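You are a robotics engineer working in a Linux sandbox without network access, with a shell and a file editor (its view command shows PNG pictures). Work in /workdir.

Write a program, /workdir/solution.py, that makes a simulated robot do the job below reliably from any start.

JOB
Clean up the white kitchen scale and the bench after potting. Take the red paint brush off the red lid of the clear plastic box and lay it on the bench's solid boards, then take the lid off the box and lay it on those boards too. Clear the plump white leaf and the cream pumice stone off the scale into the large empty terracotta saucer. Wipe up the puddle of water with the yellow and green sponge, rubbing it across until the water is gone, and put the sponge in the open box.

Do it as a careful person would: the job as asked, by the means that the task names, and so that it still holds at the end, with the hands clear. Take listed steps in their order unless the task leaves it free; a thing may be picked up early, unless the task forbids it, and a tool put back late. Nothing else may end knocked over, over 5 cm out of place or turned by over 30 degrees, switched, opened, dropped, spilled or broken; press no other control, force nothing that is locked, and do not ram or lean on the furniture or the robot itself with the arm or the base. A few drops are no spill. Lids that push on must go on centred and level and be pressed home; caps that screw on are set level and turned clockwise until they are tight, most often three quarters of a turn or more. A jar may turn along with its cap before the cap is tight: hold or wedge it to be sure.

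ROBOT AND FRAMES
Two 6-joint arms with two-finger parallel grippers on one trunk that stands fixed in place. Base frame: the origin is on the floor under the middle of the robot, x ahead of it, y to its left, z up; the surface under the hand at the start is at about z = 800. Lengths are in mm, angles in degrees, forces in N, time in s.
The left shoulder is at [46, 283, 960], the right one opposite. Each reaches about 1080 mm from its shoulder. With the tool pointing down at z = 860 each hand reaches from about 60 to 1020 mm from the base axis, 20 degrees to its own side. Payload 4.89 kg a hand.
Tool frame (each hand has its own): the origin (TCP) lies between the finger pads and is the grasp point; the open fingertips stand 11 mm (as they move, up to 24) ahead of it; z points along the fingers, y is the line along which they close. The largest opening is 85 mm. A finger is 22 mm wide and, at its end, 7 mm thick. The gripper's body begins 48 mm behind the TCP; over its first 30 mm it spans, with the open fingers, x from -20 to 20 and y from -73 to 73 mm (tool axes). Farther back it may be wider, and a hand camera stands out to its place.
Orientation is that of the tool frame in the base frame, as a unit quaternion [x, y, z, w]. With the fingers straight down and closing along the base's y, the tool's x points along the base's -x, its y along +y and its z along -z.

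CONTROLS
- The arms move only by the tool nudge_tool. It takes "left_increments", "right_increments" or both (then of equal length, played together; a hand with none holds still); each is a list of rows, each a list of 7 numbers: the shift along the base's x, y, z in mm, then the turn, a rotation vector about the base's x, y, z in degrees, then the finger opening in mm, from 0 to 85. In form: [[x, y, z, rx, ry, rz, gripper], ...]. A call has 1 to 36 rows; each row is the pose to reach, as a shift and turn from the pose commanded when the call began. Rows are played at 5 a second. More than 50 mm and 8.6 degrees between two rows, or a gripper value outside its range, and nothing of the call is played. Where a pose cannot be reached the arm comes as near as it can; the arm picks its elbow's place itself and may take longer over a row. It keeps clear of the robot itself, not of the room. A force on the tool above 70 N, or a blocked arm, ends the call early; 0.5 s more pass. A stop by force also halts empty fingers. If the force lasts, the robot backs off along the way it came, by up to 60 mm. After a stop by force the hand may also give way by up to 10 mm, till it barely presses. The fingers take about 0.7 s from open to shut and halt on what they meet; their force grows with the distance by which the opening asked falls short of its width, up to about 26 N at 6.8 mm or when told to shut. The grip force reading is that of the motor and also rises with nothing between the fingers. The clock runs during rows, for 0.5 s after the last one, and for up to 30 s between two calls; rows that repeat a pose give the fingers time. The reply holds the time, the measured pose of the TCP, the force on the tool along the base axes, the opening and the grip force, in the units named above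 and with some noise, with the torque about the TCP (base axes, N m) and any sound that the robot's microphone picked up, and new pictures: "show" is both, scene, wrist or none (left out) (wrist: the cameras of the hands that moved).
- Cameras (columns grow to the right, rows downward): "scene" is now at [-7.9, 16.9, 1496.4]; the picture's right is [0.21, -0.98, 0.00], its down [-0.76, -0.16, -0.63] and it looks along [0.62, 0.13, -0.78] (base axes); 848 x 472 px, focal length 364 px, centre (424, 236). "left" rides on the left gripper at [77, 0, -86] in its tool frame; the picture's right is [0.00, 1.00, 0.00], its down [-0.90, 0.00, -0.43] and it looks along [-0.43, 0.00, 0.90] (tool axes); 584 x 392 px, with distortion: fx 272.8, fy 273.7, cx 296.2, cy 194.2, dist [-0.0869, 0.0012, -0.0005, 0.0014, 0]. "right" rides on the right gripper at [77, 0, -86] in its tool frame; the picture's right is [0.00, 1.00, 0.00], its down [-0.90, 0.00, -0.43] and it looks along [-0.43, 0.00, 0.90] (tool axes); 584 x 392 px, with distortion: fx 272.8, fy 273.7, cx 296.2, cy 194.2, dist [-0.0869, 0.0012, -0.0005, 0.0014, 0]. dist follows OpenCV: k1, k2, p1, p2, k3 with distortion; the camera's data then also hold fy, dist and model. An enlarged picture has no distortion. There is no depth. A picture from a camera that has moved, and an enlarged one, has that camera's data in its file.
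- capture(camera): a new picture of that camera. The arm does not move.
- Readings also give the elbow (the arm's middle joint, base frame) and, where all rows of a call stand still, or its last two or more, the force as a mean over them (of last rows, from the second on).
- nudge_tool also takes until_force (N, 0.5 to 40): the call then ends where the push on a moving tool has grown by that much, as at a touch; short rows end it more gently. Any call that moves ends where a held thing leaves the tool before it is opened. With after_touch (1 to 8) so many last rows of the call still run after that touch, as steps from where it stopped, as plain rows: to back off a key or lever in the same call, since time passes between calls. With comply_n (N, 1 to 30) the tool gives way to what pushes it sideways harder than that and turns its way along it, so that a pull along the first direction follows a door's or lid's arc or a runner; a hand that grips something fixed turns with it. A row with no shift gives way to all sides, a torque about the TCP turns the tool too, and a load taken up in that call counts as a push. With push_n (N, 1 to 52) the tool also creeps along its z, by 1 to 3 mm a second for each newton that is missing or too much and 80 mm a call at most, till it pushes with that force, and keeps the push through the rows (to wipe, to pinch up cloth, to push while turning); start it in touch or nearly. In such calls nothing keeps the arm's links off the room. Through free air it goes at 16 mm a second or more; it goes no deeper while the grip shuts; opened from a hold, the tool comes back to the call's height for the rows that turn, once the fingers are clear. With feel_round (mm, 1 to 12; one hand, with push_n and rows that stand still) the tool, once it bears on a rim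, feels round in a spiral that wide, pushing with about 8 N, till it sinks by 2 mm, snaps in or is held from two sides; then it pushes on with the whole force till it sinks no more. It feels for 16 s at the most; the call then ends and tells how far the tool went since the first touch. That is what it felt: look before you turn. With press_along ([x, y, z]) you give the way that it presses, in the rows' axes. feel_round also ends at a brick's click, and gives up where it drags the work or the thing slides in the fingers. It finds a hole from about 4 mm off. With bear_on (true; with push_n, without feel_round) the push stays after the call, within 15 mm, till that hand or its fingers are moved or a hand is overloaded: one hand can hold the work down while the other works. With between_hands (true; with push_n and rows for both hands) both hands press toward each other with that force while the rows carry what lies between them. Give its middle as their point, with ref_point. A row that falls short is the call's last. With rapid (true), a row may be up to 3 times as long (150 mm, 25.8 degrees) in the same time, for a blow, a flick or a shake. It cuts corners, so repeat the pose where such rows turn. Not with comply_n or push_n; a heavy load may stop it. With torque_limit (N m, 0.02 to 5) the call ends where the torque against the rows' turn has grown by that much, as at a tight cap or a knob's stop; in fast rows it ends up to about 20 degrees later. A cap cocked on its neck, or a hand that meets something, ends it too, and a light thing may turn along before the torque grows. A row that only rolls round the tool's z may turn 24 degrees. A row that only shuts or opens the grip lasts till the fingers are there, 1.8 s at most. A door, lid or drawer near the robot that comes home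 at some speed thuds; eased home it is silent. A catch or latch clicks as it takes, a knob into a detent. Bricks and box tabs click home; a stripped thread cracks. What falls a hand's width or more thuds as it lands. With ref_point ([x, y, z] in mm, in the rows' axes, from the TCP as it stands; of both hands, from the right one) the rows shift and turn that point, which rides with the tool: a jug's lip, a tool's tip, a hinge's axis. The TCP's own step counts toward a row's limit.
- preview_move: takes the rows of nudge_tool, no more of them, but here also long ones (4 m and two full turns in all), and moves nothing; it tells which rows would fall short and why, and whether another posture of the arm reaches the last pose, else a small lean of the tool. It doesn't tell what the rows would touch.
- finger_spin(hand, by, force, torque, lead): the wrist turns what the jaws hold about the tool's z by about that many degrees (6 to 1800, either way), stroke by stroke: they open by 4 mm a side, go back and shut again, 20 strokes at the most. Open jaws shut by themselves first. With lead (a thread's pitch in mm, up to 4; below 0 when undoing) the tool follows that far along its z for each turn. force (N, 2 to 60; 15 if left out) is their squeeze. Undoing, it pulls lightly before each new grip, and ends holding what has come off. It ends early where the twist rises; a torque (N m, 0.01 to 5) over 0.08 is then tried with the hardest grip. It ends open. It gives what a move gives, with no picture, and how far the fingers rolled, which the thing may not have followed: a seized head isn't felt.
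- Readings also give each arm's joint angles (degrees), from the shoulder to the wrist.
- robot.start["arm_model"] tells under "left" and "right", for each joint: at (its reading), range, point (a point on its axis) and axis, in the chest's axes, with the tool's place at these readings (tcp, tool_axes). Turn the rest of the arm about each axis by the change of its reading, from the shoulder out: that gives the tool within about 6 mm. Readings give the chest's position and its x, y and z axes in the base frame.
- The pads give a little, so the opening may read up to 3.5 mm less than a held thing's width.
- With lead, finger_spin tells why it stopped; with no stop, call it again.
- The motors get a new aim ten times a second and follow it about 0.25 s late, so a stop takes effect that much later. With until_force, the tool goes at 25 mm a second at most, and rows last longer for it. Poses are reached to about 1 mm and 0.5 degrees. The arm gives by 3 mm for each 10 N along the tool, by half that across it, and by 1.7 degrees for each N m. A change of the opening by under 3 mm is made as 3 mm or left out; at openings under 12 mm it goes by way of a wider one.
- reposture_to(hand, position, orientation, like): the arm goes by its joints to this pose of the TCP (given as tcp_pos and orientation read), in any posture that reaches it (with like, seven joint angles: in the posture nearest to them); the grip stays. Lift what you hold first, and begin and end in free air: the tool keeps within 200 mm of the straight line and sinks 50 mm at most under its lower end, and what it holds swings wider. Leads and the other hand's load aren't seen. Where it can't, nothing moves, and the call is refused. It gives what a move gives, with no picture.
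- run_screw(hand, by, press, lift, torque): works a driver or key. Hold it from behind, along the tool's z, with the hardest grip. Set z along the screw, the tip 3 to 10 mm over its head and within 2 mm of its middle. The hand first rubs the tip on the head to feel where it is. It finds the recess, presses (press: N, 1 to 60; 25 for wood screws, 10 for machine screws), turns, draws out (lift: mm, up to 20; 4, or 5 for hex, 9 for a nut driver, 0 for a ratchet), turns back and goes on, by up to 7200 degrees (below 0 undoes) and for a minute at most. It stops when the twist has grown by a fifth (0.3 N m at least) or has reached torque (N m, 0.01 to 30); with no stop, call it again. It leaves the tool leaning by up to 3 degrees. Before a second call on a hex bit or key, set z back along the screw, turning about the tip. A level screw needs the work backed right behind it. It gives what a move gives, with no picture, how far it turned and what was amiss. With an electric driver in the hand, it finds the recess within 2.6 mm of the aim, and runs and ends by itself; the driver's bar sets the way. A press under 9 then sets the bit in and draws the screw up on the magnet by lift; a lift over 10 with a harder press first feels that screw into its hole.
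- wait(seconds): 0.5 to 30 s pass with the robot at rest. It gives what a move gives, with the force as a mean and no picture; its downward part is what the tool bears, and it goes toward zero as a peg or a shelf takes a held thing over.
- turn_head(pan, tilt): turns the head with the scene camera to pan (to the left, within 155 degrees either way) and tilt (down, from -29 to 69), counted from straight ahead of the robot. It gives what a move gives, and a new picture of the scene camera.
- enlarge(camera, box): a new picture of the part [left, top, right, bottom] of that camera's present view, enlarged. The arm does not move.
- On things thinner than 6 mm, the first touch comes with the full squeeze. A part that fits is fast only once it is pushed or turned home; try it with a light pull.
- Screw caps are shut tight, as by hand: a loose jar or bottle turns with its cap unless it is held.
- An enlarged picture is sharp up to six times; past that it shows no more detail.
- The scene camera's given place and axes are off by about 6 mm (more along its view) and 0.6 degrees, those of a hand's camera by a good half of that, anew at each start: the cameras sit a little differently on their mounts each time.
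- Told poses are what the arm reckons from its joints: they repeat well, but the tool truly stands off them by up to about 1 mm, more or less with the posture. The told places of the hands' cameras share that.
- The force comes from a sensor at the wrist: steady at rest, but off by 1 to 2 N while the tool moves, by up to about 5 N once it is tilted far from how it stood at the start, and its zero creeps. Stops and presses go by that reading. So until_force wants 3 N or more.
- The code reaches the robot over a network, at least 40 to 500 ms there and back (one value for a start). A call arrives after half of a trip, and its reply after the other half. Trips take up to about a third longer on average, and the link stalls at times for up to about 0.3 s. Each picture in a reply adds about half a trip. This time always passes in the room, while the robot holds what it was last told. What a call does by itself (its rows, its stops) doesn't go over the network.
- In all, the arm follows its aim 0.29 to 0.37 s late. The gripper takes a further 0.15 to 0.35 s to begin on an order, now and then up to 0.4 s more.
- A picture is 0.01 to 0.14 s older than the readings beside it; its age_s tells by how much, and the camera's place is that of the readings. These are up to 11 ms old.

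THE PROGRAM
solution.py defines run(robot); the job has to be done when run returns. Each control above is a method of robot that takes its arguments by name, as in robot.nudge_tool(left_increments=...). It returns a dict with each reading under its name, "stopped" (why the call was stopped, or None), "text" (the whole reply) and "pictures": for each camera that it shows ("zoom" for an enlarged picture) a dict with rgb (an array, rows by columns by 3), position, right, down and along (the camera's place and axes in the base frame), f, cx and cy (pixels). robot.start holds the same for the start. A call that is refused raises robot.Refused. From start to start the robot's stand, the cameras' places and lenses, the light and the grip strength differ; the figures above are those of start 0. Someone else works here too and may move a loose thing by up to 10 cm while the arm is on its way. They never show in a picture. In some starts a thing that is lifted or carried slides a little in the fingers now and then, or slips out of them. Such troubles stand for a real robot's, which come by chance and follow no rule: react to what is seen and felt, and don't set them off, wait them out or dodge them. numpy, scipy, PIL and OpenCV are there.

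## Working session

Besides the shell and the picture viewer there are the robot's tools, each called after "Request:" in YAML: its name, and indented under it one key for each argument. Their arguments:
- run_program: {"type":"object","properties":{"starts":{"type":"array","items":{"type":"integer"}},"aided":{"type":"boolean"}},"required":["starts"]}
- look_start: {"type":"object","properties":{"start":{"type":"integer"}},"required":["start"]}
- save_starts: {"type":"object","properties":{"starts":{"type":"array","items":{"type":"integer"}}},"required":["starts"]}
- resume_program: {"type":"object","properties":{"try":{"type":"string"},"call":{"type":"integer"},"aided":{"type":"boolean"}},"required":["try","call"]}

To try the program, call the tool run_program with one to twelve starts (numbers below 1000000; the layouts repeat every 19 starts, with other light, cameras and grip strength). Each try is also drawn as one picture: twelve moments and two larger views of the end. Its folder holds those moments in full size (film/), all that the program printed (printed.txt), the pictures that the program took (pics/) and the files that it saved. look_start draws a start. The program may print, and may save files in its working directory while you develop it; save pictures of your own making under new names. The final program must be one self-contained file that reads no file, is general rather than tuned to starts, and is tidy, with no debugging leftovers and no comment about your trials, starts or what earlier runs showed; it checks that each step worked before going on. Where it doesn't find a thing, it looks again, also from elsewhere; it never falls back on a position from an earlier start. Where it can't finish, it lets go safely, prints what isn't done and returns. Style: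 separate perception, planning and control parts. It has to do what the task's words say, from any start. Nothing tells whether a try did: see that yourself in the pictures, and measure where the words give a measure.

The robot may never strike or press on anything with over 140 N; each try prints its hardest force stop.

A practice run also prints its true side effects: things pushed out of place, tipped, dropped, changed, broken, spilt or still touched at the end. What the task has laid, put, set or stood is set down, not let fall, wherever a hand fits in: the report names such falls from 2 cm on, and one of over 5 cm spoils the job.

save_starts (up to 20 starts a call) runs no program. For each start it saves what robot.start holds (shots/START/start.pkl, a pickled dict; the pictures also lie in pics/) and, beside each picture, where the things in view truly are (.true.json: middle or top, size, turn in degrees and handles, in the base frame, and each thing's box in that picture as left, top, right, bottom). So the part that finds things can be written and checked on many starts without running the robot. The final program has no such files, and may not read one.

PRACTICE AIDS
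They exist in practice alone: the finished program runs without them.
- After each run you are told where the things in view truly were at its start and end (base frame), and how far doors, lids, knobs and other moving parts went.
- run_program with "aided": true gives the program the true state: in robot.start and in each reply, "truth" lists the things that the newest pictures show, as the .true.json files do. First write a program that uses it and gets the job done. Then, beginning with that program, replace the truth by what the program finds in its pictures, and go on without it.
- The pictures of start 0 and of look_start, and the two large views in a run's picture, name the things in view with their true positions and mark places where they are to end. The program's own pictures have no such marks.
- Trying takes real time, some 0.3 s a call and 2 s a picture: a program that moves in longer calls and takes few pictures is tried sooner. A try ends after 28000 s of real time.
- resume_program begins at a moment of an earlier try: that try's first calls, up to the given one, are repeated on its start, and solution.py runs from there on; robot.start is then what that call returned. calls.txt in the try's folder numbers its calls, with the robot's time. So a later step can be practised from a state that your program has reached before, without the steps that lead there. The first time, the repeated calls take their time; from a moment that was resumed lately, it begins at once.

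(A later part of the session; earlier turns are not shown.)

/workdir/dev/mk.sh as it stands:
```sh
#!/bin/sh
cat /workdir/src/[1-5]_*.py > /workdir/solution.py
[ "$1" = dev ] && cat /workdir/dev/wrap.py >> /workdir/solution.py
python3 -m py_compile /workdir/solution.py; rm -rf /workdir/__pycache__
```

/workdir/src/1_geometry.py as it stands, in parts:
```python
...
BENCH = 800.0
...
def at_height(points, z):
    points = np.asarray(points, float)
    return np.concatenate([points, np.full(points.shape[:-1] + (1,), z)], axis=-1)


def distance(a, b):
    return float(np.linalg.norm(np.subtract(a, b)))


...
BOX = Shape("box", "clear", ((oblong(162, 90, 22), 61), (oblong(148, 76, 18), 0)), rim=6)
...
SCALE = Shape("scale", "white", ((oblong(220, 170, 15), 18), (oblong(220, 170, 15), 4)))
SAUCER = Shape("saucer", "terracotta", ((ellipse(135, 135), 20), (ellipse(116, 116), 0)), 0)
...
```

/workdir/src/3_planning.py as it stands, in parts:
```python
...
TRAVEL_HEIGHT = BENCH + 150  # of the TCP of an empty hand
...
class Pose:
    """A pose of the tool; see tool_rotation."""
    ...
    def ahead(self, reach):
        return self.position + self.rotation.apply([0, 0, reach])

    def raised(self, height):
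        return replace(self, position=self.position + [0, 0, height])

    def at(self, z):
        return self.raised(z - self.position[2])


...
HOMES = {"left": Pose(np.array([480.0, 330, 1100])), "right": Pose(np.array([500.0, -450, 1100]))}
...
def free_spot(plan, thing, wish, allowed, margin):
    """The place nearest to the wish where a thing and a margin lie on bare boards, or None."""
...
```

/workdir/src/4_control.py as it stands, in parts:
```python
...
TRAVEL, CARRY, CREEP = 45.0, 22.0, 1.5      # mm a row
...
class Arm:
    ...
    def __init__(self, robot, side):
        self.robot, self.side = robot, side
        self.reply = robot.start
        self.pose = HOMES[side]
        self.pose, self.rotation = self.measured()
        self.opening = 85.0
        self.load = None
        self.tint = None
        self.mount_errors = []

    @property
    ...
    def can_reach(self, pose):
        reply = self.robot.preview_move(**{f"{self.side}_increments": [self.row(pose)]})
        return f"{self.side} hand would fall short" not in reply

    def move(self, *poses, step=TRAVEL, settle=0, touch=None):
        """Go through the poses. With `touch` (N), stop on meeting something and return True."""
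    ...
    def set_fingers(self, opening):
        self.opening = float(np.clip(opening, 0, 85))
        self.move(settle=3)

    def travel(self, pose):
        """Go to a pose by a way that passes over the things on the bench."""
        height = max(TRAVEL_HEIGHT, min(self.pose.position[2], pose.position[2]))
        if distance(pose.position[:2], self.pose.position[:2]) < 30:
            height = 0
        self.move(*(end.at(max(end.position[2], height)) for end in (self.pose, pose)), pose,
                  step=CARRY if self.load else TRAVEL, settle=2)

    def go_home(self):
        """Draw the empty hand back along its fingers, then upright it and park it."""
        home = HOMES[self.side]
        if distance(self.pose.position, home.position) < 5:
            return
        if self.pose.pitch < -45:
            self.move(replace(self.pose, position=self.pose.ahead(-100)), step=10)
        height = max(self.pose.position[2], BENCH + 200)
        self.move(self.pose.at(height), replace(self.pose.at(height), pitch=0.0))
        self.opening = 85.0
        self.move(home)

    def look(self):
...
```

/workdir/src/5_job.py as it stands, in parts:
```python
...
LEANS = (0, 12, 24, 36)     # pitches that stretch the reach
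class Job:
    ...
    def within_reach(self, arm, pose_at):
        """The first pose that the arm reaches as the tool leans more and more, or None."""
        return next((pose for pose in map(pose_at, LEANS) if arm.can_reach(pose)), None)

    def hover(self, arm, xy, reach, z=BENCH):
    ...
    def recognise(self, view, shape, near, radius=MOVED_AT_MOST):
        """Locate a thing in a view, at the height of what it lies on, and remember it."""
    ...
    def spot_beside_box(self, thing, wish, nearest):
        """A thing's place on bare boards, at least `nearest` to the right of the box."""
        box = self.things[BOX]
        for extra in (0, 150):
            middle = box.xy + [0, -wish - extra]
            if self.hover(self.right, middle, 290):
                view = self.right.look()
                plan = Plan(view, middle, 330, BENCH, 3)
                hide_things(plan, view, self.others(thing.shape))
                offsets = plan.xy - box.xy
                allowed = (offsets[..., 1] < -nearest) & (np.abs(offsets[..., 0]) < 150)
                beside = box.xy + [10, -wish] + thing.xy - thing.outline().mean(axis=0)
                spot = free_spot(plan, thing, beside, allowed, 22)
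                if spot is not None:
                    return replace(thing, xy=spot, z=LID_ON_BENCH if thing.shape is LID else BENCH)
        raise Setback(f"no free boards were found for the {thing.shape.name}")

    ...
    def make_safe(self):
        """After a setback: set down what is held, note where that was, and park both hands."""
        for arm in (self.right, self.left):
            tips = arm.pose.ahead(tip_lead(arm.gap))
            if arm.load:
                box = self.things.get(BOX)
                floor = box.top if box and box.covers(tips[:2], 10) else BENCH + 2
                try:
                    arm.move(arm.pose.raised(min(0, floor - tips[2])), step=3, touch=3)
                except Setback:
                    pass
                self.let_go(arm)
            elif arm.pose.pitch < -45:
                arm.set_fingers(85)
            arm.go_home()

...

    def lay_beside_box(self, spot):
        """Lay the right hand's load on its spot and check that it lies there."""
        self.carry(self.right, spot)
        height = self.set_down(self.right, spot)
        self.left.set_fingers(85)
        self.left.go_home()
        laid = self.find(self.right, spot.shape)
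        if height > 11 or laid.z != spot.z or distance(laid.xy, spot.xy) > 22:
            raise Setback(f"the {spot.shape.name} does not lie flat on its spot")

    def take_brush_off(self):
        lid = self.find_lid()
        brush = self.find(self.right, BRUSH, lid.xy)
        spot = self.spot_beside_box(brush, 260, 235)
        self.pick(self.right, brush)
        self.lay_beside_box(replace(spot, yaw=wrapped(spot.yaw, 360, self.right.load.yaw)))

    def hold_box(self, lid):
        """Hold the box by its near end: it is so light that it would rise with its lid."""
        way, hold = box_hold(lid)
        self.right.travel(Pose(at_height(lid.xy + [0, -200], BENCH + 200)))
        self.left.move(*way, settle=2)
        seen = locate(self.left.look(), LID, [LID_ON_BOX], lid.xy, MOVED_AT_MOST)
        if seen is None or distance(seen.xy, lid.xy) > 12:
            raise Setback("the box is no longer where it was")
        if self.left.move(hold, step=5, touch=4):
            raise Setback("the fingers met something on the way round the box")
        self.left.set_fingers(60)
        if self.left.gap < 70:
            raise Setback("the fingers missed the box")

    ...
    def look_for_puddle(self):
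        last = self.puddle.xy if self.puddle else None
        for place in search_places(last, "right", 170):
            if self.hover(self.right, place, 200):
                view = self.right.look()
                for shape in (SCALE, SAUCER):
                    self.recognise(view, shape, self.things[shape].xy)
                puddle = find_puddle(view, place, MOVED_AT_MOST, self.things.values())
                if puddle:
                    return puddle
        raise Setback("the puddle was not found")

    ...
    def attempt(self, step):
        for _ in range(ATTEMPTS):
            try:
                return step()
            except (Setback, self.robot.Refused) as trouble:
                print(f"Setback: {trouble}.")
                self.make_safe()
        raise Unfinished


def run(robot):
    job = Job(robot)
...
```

```bash
cd /workdir && sed -n 18,60p runs/018_start5/log.txt | cut -c1-220; sed -n 60,200p runs/018_start4/log.txt | cut -c1-130 | grep -v capture | head -150
```

```text
   LOC brush [ 698. -260.] yaw 12 z 868 s 0.70 err [ 0.6 -1.2] 1
15 t32 r 4 [ 698. -260.  990.] gap 85.3 gf 0.1 F [0.1, -0.5, 0.6] 
16 capture taken
   LOC brush [ 695. -261.] yaw 11 z 868 s 0.90 err [-2.9 -1.6] 0
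18 t52 r 9 [ 650. -511. 1090.] gap 85.3 gf 0.1 F [0.4, 0.1, 0.0] 
19 capture taken
20 t55 r 10 [ 694. -260.  945.] gap 58.5 gf 0.0 F [-0.2, -0.2, 0.4] 
21 capture taken
   LOC brush [ 697. -260.] yaw 11 z 868 s 0.79 err [-0.5 -0.7] 0
22 t62 r 2 [ 697. -260.  940.] gap 58.0 gf 0.0 F [0.1, -0.1, -0.1] 
23 t65 r 9 [ 697. -259.  895.] gap 58.0 gf 0.1 F [0.6, -0.1, 0.2] 
24 t67 r 3 [ 697. -259.  895.] gap 38.5 gf 28.6 F [0.5, 0.2, 0.6] 
25 t69 r 3 [ 697. -259.  911.] gap 38.5 gf 27.8 F [0.0, -0.1, -0.3] 
      true paint brush [667.0, -265.0, 872.0] -> [667.0, -265.0, 889.0] 11.0 1
26 t71 r 19 [ 694. -354.  886.] gap 16.9 gf 1.6 F [-0.1, 0.1, 0.3] stopped in row 7 (right hand): the held thing left the tool; the commanded pose is now the measured one
      true paint brush [667.0, -265.0, 889.0] -> [673.0, -344.0, 806.0] -1.0 0
27 t72 r 4 [ 694. -354. 1000.] gap 0.0 gf 23.5 F [0.1, -0.5, -0.3] 
28 t74 r 6 [ 500. -450. 1100.] gap 85.3 gf 0.0 F [-0.1, 0.0, 0.0] 
30 t77 r 9 [ 650. -250.  990.] gap 85.3 gf 0.1 F [-0.2, -0.8, 0.6] 
31 capture taken
   LOC lid [ 649. -250.] yaw 1 z 851 s 0.94 err [-0.7 -0.3] -0
33 t81 r 4 [ 697. -260.  990.] gap 85.3 gf 0.1 F [-0.1, 0.0, 0.5] 
34 capture taken
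   LOC brush [ 702. -346.] yaw 0 z 800 s 0.85 err [-1.5 -1.2] 1
36 t88 r 4 [ 703. -346.  990.] gap 85.3 gf 0.1 F [-0.1, 0.0, 0.1] 
37 capture taken
   LOC brush [ 701. -346.] yaw -0 z 800 s 0.89 err [-3.  -1.1] 1
39 t99 r 7 [ 649. -511. 1090.] gap 85.3 gf 0.1 F [0.3, 0.2, 0.0] 
40 capture taken
41 t102 r 9 [ 701. -345.  877.] gap 58.0 gf 0.0 F [0.1, -0.4, 0.5] 
42 capture taken
   LOC brush [ 703. -345.] yaw -1 z 800 s 0.86 err [-0.9 -0. ] 0
43 t106 r 2 [ 703. -344.  872.] gap 58.0 gf 0.1 F [-0.3, -0.4, 0.2] 
44 t109 r 9 [ 704. -345.  846.] gap 58.0 gf 0.0 F [0.4, -0.9, 1.3] stopped in row 7 (right hand): TOUCH
45 t110 r 5 [ 703. -344. 1000.] gap 58.0 gf 0.0 F [0.0, -0.4, 0.2] 
46 t112 r 6 [ 499. -450. 1100.] gap 85.3 gf 0.0 F [0.4, 0.1, 0.2] 
48 t115 r 9 [ 648. -250.  990.] gap 85.3 gf 0.1 F [-0.1, -0.3, 0.3] 
49 capture taken
   LOC lid [ 649. -250.] yaw 1 z 851 s 0.94 err [-0.8 -0.3] -0
51 t119 r 5 [ 702. -345.  990.] gap 85.3 gf 0.1 F [0.0, 0.1, 0.5] 
52 capture taken
   LOC brush [ 702. -346.] yaw -0 z 800 s 0.88 err [-2.4 -1.2] 1
54 t124 r 7 [ 648. -510. 1090.] gap 85.3 gf 0.0 F [0.4, 0.0, -0.5] 
51 t133 r 22 [ 650. -243.  888.] gap 29.6 gf 0.1 F [-0.3, -1.0, 0.7] stopped in row 19 (right hand): TOUCH
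52 t134 r 1 [ 650. -243.  889.] gap 29.6 gf 0.1 F [0.2, -0.2, -0.4] 
53 t136 r 3 [ 650. -243.  889.] gap 12.0 gf 22.0 F [0.4, -0.5, -0.4] 
54 t139 r 8 [ 650. -243.  897.] gap 12.0 gf 22.4 F [-0.2, -0.6, -0.7] heard: pop
      true lid [650.0, -200.0, 859.0] -> [650.0, -200.0, 867.0] 1.0 0
55 t141 r 4 [ 651. -243.  925.] gap 12.0 gf 22.6 F [0.0, -0.4, -0.8] 
      true lid [650.0, -200.0, 867.0] -> [651.0, -200.0, 896.0] 1.0 0
56 t144 r 13 [ 659. -383.  864.] gap 12.0 gf 22.4 F [0.4, -0.6, -1.1] 
      true lid [651.0, -200.0, 896.0] -> [659.0, -340.0, 835.0] 1.0 0
57 t146 r 1 [ 659. -382.  863.] gap 12.0 gf 22.7 F [0.0, -0.5, -0.5] 
58 t149 r 19 [ 659. -382.  847.] gap 12.0 gf 22.7 F [0.0, -1.1, -0.5] stopped in row 13 (right hand): TOUCH
      true lid [659.0, -339.0, 834.0] -> [659.0, -339.0, 818.0] 1.0 1
59 t151 r 3 [ 659. -382.  847.] gap 26.0 gf 0.0 F [0.0, -1.2, -0.2] 
      true lid [659.0, -339.0, 818.0] -> [659.0, -341.0, 813.0] 0.0 3
60 t153 r 5 [ 659. -383.  898.] gap 26.0 gf 0.2 F [0.3, -0.7, -1.3] 
61 t155 l 3 [ 597. -201.  820.] gap 85.3 gf 0.1 F [0.3, 1.4, 1.1] 
62 t158 l 10 [ 506. -202.  862.] gap 85.3 gf 0.2 F [0.8, 0.6, 0.9] 
63 t162 l 14 [ 506. -202. 1000.] gap 85.3 gf 0.0 F [0.2, -0.4, 0.3] 
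64 t168 l 26 [ 479.  330. 1101.] gap 85.3 gf 0.1 F [0.2, -0.5, -0.2] 
66 t170 r 6 [ 659. -340.  990.] gap 85.3 gf 0.0 F [0.2, -1.2, -0.7] 
   LOC lid [ 657. -342.] yaw 0 z 805 s 0.94 err [-1.6 -0.8] 0
69 t175 r 6 [ 649. -201.  990.] gap 85.3 gf 0.1 F [0.0, -1.5, 0.0] 
   LOC box [ 649. -201.] yaw 1 z 800 s 0.69 err [-0.5 -0.6] 0
71 t177 r 1 [ 649. -200. 1001.] gap 85.3 gf 0.1 F [0.2, -0.6, -1.2] 
72 t179 r 7 [ 500. -450. 1100.] gap 85.3 gf 0.0 F [-0.2, -0.7, -0.3] 
74 t182 l 8 [ 668.  218. 1030.] gap 85.3 gf 0.0 F [0.4, 0.7, 0.4] 
   LOC scale [668. 219.] yaw -0 z 800 s 0.94 err [-1.7 -0.8] -0
77 t187 l 7 [880. 210. 990.] gap 85.3 gf 0.2 F [0.3, 0.2, 0.3] 
   LOC saucer [888. 220.] yaw 0 z 800 s 0.89 err [-1.6 -0.3] 0
80 t191 l 8 [688. 219. 930.] gap 85.3 gf 0.1 F [0.3, 0.0, 0.8] 
   LOC leaf [699. 258.] yaw -89 z 800 s 0.78 err [8.  2.7] 1
   LOC leaf [691. 255.] yaw -90 z 818 s 0.77 err [0.5 0.2] 0
   LOC stone [689. 182.] yaw 18 z 818 s 0.83 err [-2.9 -0.7] 16
83 t204 l 18 [691. 255. 894.] gap 32.5 gf 0.1 F [0.2, 0.2, 0.3] 
   LOC leaf [692. 243.] yaw -84 z 800 s 0.73 err [  1.  -11.8] 6
   LOC leaf [692. 255.] yaw -86 z 818 s 0.65 err [ 0.7 -0. ] 4
85 t212 l 2 [691. 255. 889.] gap 32.5 gf 0.1 F [0.0, 0.0, 0.3] 
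86 t215 l 9 [692. 255. 845.] gap 32.5 gf 0.0 F [0.1, 0.7, 0.4] 
87 t217 l 3 [691. 255. 845.] gap 11.7 gf 22.9 F [0.1, 0.1, 0.3] 
89 t219 l 2 [691. 255. 860.] gap 11.7 gf 23.0 F [-0.2, 0.3, -0.3] 
      true cocoon plant leaf [691.0, 255.0, 823.0] -> [691.0, 255.0, 839.0] -85.0 31
90 t225 l 24 [907. 220. 860.] gap 11.7 gf 22.9 F [-0.2, 0.3, 0.1] 
      true cocoon plant leaf [691.0, 255.0, 839.0] -> [907.0, 220.0, 839.0] 0.0 31
   LOC saucer [890. 220.] yaw 0 z 800 s 0.87 err [-0.2 -0.3] 0
92 t227 l 2 [908. 219. 851.] gap 11.7 gf 22.9 F [0.1, 0.0, 0.4] 
      true cocoon plant leaf [907.0, 220.0, 839.0] -> [909.0, 220.0, 829.0] 0.0 31
93 t231 l 19 [908. 220. 832.] gap 11.7 gf 22.8 F [0.0, 0.2, 1.4] stopped in row 16 (left hand): TOUCH
      true cocoon plant leaf [909.0, 220.0, 829.0] -> [909.0, 220.0, 810.0] 0.0 30
94 t233 l 3 [908. 220. 832.] gap 25.5 gf 0.1 F [0.1, 0.2, 0.6] 
95 t235 l 5 [908. 219. 882.] gap 25.5 gf 0.1 F [0.1, 0.2, -0.3] 
97 t237 l 5 [889. 219. 990.] gap 85.3 gf 0.0 F [0.1, 0.2, -0.3] 
   LOC saucer [888. 220.] yaw 0 z 800 s 0.85 err [-1.5 -0.2] 0
100 t240 l 4 [909. 220. 930.] gap 85.3 gf 0.1 F [-0.1, 0.2, 0.5] 
   LOC leaf [908. 220.] yaw -2 z 800 s 0.85 err [-0.7 -0.4] -2
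   LOC leaf [907. 220.] yaw -2 z 804 s 0.85 err [-1.9 -0.5] -2
103 t250 l 9 [ 668.  219. 1030.] gap 85.3 gf 0.2 F [0.7, 0.4, 0.0] 
   LOC scale [668. 219.] yaw -0 z 800 s 0.94 err [-1.8 -0.6] -0
106 t255 l 7 [888. 220. 989.] gap 85.3 gf 0.0 F [0.2, 0.2, 0.1] 
   LOC saucer [889. 220.] yaw 0 z 800 s 0.85 err [-1.2 -0.4] 0
109 t258 l 8 [689. 182. 930.] gap 85.3 gf 0.0 F [0.3, 0.2, 1.1] 
   LOC stone [689. 182.] yaw 22 z 818 s 0.85 err [-2.8 -1.1] 20
111 t262 l 6 [689. 182. 895.] gap 52.5 gf 0.1 F [0.0, 0.0, 0.7] 
   LOC stone [688. 181.] yaw -43 z 818 s 0.80 err [-3.9 -1.9] 45
113 t265 l 5 [688. 181. 889.] gap 52.5 gf 0.1 F [0.3, -0.1, 0.5] 
114 t268 l 9 [688. 181. 845.] gap 52.5 gf 0.0 F [0.4, 0.0, 0.4] 
115 t270 l 3 [688. 181. 845.] gap 30.4 gf 23.4 F [0.0, 0.4, 0.7] 
117 t272 l 2 [688. 181. 861.] gap 30.4 gf 22.6 F [0.2, 0.3, 0.0] 
      true pumice stone [691.0, 184.0, 829.0] -> [691.0, 184.0, 844.0] -89.0 24
118 t275 l 11 [862. 220. 861.] gap 30.4 gf 22.7 F [0.2, 0.0, 0.2] 
      true pumice stone [691.0, 184.0, 844.0] -> [866.0, 220.0, 844.0] -136.0 24
   LOC saucer [889. 220.] yaw 0 z 800 s 0.74 err [-0.5 -0. ] 0
120 t277 l 2 [864. 221. 850.] gap 30.4 gf 23.2 F [0.4, 0.2, 0.4] 
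      true pumice stone [866.0, 220.0, 844.0] -> [867.0, 221.0, 834.0] -136.0 24
121 t281 l 19 [864. 221. 832.] gap 30.4 gf 23.0 F [0.0, 0.0, 1.6] stopped in row 16 (left hand): TOUCH
      true pumice stone [867.0, 221.0, 834.0] -> [868.0, 221.0, 816.0] -136.0 24
122 t283 l 3 [864. 221. 832.] gap 44.7 gf 0.1 F [0.3, 0.6, 0.5] 
123 t285 l 5 [864. 221. 882.] gap 44.7 gf 0.1 F [0.5, 0.5, -0.4] 
125 t287 l 5 [888. 220. 990.] gap 84.8 gf 0.0 F [0.6, 0.3, 0.0] 
   LOC saucer [889. 220.] yaw 0 z 800 s 0.81 err [-1.5 -0.3] 0
128 t290 l 4 [863. 220. 930.] gap 84.8 gf 0.0 F [0.2, 0.6, 0.2] 
   LOC stone [865. 220.] yaw -26 z 804 s 0.78 err [-3.5 -0.9] 20
130 t293 l 2 [ 863.  220. 1000.] gap 84.8 gf 0.0 F [0.4, 0.2, -0.4] 
131 t296 l 10 [ 479.  330. 1099.] gap 84.8 gf 0.0 F [0.0, 0.1, -0.2] 
132 preview_move right hand would fall short: row 1 (row 1: joint 3 at its en
134 t300 r 15 [804.  -4. 996.] gap 85.3 gf 0.2 F [-0.5, -0.5, -0.9] 
   LOC scale [693. 181.] yaw 90 z 800 s 0.54 err [ 23.3 -39. ] 90
   LOC saucer [887. 219.] yaw 0 z 800 s 0.75 err [-3.  -1.1] 0
   PUDDLE (array([851.,   2.]), np.int64(3200))
137 t305 r 6 [663.  -5. 991.] gap 85.3 gf 0.1 F [-0.1, -0.6, -0.5] 
   LOC sponge [671.  -1.] yaw 1 z 800 s 0.90 err [ 0.8 -0.8] 1
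139 t309 r 9 [630.  -1. 890.] gap 85.3 gf 0.0 F [-0.2, -1.9, -1.0] 
   LOC sponge [669.  -0.] yaw 0 z 800 s 0.74 err [-0.6 -0.5] 0
141 t312 r 2 [629.  -0. 885.] gap 85.3 gf 0.2 F [0.1, -2.4, -0.8] 
142 t314 r 9 [629.  -0. 840.] gap 85.3 gf 0.1 F [0.1, -1.6, 0.1] 
143 t316 r 3 [628.  -1. 842.] gap 39.5 gf 4.2 F [-1.6, -1.9, 2.4] 
144 t318 r 3 [629.  -1. 862.] gap 38.7 gf 2.9 F [-0.5, -2.3, -1.6] 
      true sponge [670.0, 0.0, 816.0] -> [672.0, -1.0, 830.0] None None
145 t322 r 12 [804. -61. 862.] gap 38.7 gf 3.0 F [0.1, -2.5, -1.1] 
      true sponge [672.0, -1.0, 830.0] -> [847.0, -62.0, 830.0] None None
146 t325 r 14 [803. -61. 844.] gap 39.3 gf 3.8 F [-0.5, -2.4, 1.5] stopped in row 13 (right hand): TOUCH
      true sponge [847.0, -62.0, 830.0] -> [847.0, -62.0, 816.0] None None
147 t326 r 1 [804. -61. 843.] gap 39.5 gf 4.4 F [-1.1, -2.5, 2.3] 
148 t329 r 11 [804.  64. 843.] gap 39.3 gf 4.0 F [-0.9, -3.7, 1.9] 
      true sponge [847.0, -61.0, 816.0] -> [850.0, 60.0, 817.0] None None
149 t333 r 11 [803. -60. 842.] gap 39.3 gf 3.6 F [-0.6, 0.1, 1.7] 
      true sponge [850.0, 60.0, 817.0] -> [849.0, -56.0, 817.0] None None
150 t336 r 11 [804.  64. 843.] gap 39.3 gf 3.9 F [-0.5, -3.6, 1.6] 
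      true sponge [849.0, -56.0, 817.0] -> [849.0, 60.0, 817.0] None None
151 t339 r 11 [804. -60. 843.] gap 39.3 gf 3.4 F [-0.3, 0.2, 1.4] 
      true sponge [849.0, 60.0, 817.0] -> [849.0, -56.0, 817.0] None None
152 t341 r 3 [804. -62. 861.] gap 38.7 gf 2.5 F [-0.7, -2.5, -1.4] 
      true sponge [849.0, -56.0, 817.0] -> [848.0, -61.0, 828.0] None None
153 t342 r 3 [818. -61. 861.] gap 38.7 gf 2.3 F [-0.7, -1.9, -1.8] 
      true sponge [848.0, -61.0, 828.0] -> [862.0, -61.0, 828.0] None None
154 t345 r 14 [818. -61. 846.] gap 39.3 gf 2.7 F [-0.7, -1.7, 1.0] stopped in row 10 (right hand): TOUCH
      true sponge [862.0, -61.0, 828.0] -> [862.0, -61.0, 817.0] None None
155 t346 r 1 [818. -61. 845.] gap 39.3 gf 3.6 F [-0.3, -2.2, 1.8] 
156 t349 r 11 [818.  64. 845.] gap 39.3 gf 3.4 F [-0.9, -3.6, 1.5] 
      true sponge [862.0, -61.0, 816.0] -> [863.0, 61.0, 817.0] None None
157 t353 r 11 [818. -61. 845.] gap 39.3 gf 3.2 F [0.7, -0.1, 1.4] 
      true sponge [863.0, 61.0, 817.0] -> [863.0, -58.0, 817.0] None None
```

```bash
cd /workdir && python3 - <<'EOF'
import re
def sub(f,a,b):
    s=open(f).read(); assert s.count(a)==1,(f,a,s.count(a)); open(f,'w').write(s.replace(a,b))
f='src/4_control.py'
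sub(f,'''        self.load = None
        self.tint = None
''','''        self.load = None
        self.way_out = []       # poses that lead back out of a tight place
        self.tint = None
''')
sub(f,'''    def travel(self, pose):
        """Go to a pose by a way that passes over the things on the bench."""
        height = max(TRAVEL_HEIGHT, min(self.pose.position[2], pose.position[2]))
        if distance(pose.position[:2], self.pose.position[:2]) < 30:
            height = 0
        self.move(*(end.at(max(end.position[2], height)) for end in (self.pose, pose)), pose,
                  step=CARRY if self.load else TRAVEL, settle=2)

    def go_home(self):
        """Draw the empty hand back along its fingers, then upright it and park it."""
        home = HOMES[self.side]
        if distance(self.pose.position, home.position) < 5:
            return
        if self.pose.pitch < -45:
            self.move(replace(self.pose, position=self.pose.ahead(-100)), step=10)
        height = max(self.pose.position[2], BENCH + 200)
        self.move(self.pose.at(height), replace(self.pose.at(height), pitch=0.0))
        self.opening = 85.0
        self.move(home)
''','''    def over(self, pose, height):
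        """A pose lifted to a height, and drawn in toward the robot as far as the reach asks."""
        if pose.position[2] >= height:
            return pose
        pose = pose.at(height)
        while pose.position[0] > 750 and not self.can_reach(pose.shifted([10, 0, 0])):
            pose = pose.shifted([-25, 0, 0])
        return pose

    def travel(self, pose):
        """Go to a pose by a way that passes over the things on the bench."""
        height = max(TRAVEL_HEIGHT, min(self.pose.position[2], pose.position[2]))
        if distance(pose.position[:2], self.pose.position[:2]) < 30:
            height = 0
        self.move(self.over(self.pose, height), self.over(pose, height), pose,
                  step=CARRY if self.load else TRAVEL, settle=2)

    def go_home(self):
        """Take the empty hand up and out of the way."""
        home = HOMES[self.side]
        if distance(self.pose.position, home.position) < 5:
            return
        if self.way_out:
            way, self.way_out = self.way_out, []
            self.set_fingers(85)
            self.move(way[0], step=8)
            self.move(*way[1:])
        self.move(self.over(self.pose, TRAVEL_HEIGHT))
        self.opening = 85.0
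        self.move(self.over(self.pose, BENCH + 200), home)
''')
f='src/3_planning.py'
sub(f,'''    def raised(self, height):
        return replace(self, position=self.position + [0, 0, height])
''','''    def shifted(self, shift):
        return replace(self, position=self.position + shift)

    def raised(self, height):
        return self.shifted([0, 0, height])
''')
f='src/5_job.py'
sub(f,'''        return next((pose for pose in map(pose_at, LEANS) if arm.can_reach(pose)), None)''',
'''        return next((pose for pose in map(pose_at, LEANS)
                     if arm.can_reach(pose.shifted([12, 0, 12]))), None)''')
sub(f,'''            elif arm.pose.pitch < -45:
                arm.set_fingers(85)
            arm.go_home()''','''            elif not arm.way_out and arm.pose.position[2] < BENCH + 120:
                arm.move(arm.pose.raised(40), step=10)
            arm.go_home()''')
sub(f,'''        self.left.set_fingers(85)
        self.left.go_home()
        laid''','''        if self.left.way_out:
            self.make_way_for_left_hand()
            self.left.go_home()
        laid''')
sub(f,'''        self.right.travel(Pose(at_height(lid.xy + [0, -200], BENCH + 200)))
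        self.left.move(*way, settle=2)
''','''        self.make_way_for_left_hand()
        self.left.move(*way, settle=2)
        self.left.way_out = way[::-1]
''')
sub(f,'''    def lay_beside_box(self, spot):''','''    def make_way_for_left_hand(self):
        self.right.travel(Pose(at_height(self.things[BOX].xy + [0, -200], BENCH + 200)))

    def lay_beside_box(self, spot):''')
sub(f,'self.spot_beside_box(brush, 260, 235)','self.spot_beside_box(brush, 300, 280)')
sub(f,'spot = free_spot(plan, thing, beside, allowed, 22)','spot = free_spot(plan, thing, beside, allowed, 18)')
sub(f,'''                for shape in (SCALE, SAUCER):
                    self.recognise(view, shape, self.things[shape].xy)
''','')
sub(f,'''                print(f"Setback: {trouble}.")
                self.make_safe()
''','''                print(f"Setback: {trouble}.")
            try:
                self.make_safe()
            except (Setback, self.robot.Refused) as trouble:
                print(f"Setback: {trouble}.")
''')
EOF
dev/mk.sh dev
```

```text
(no output)
```

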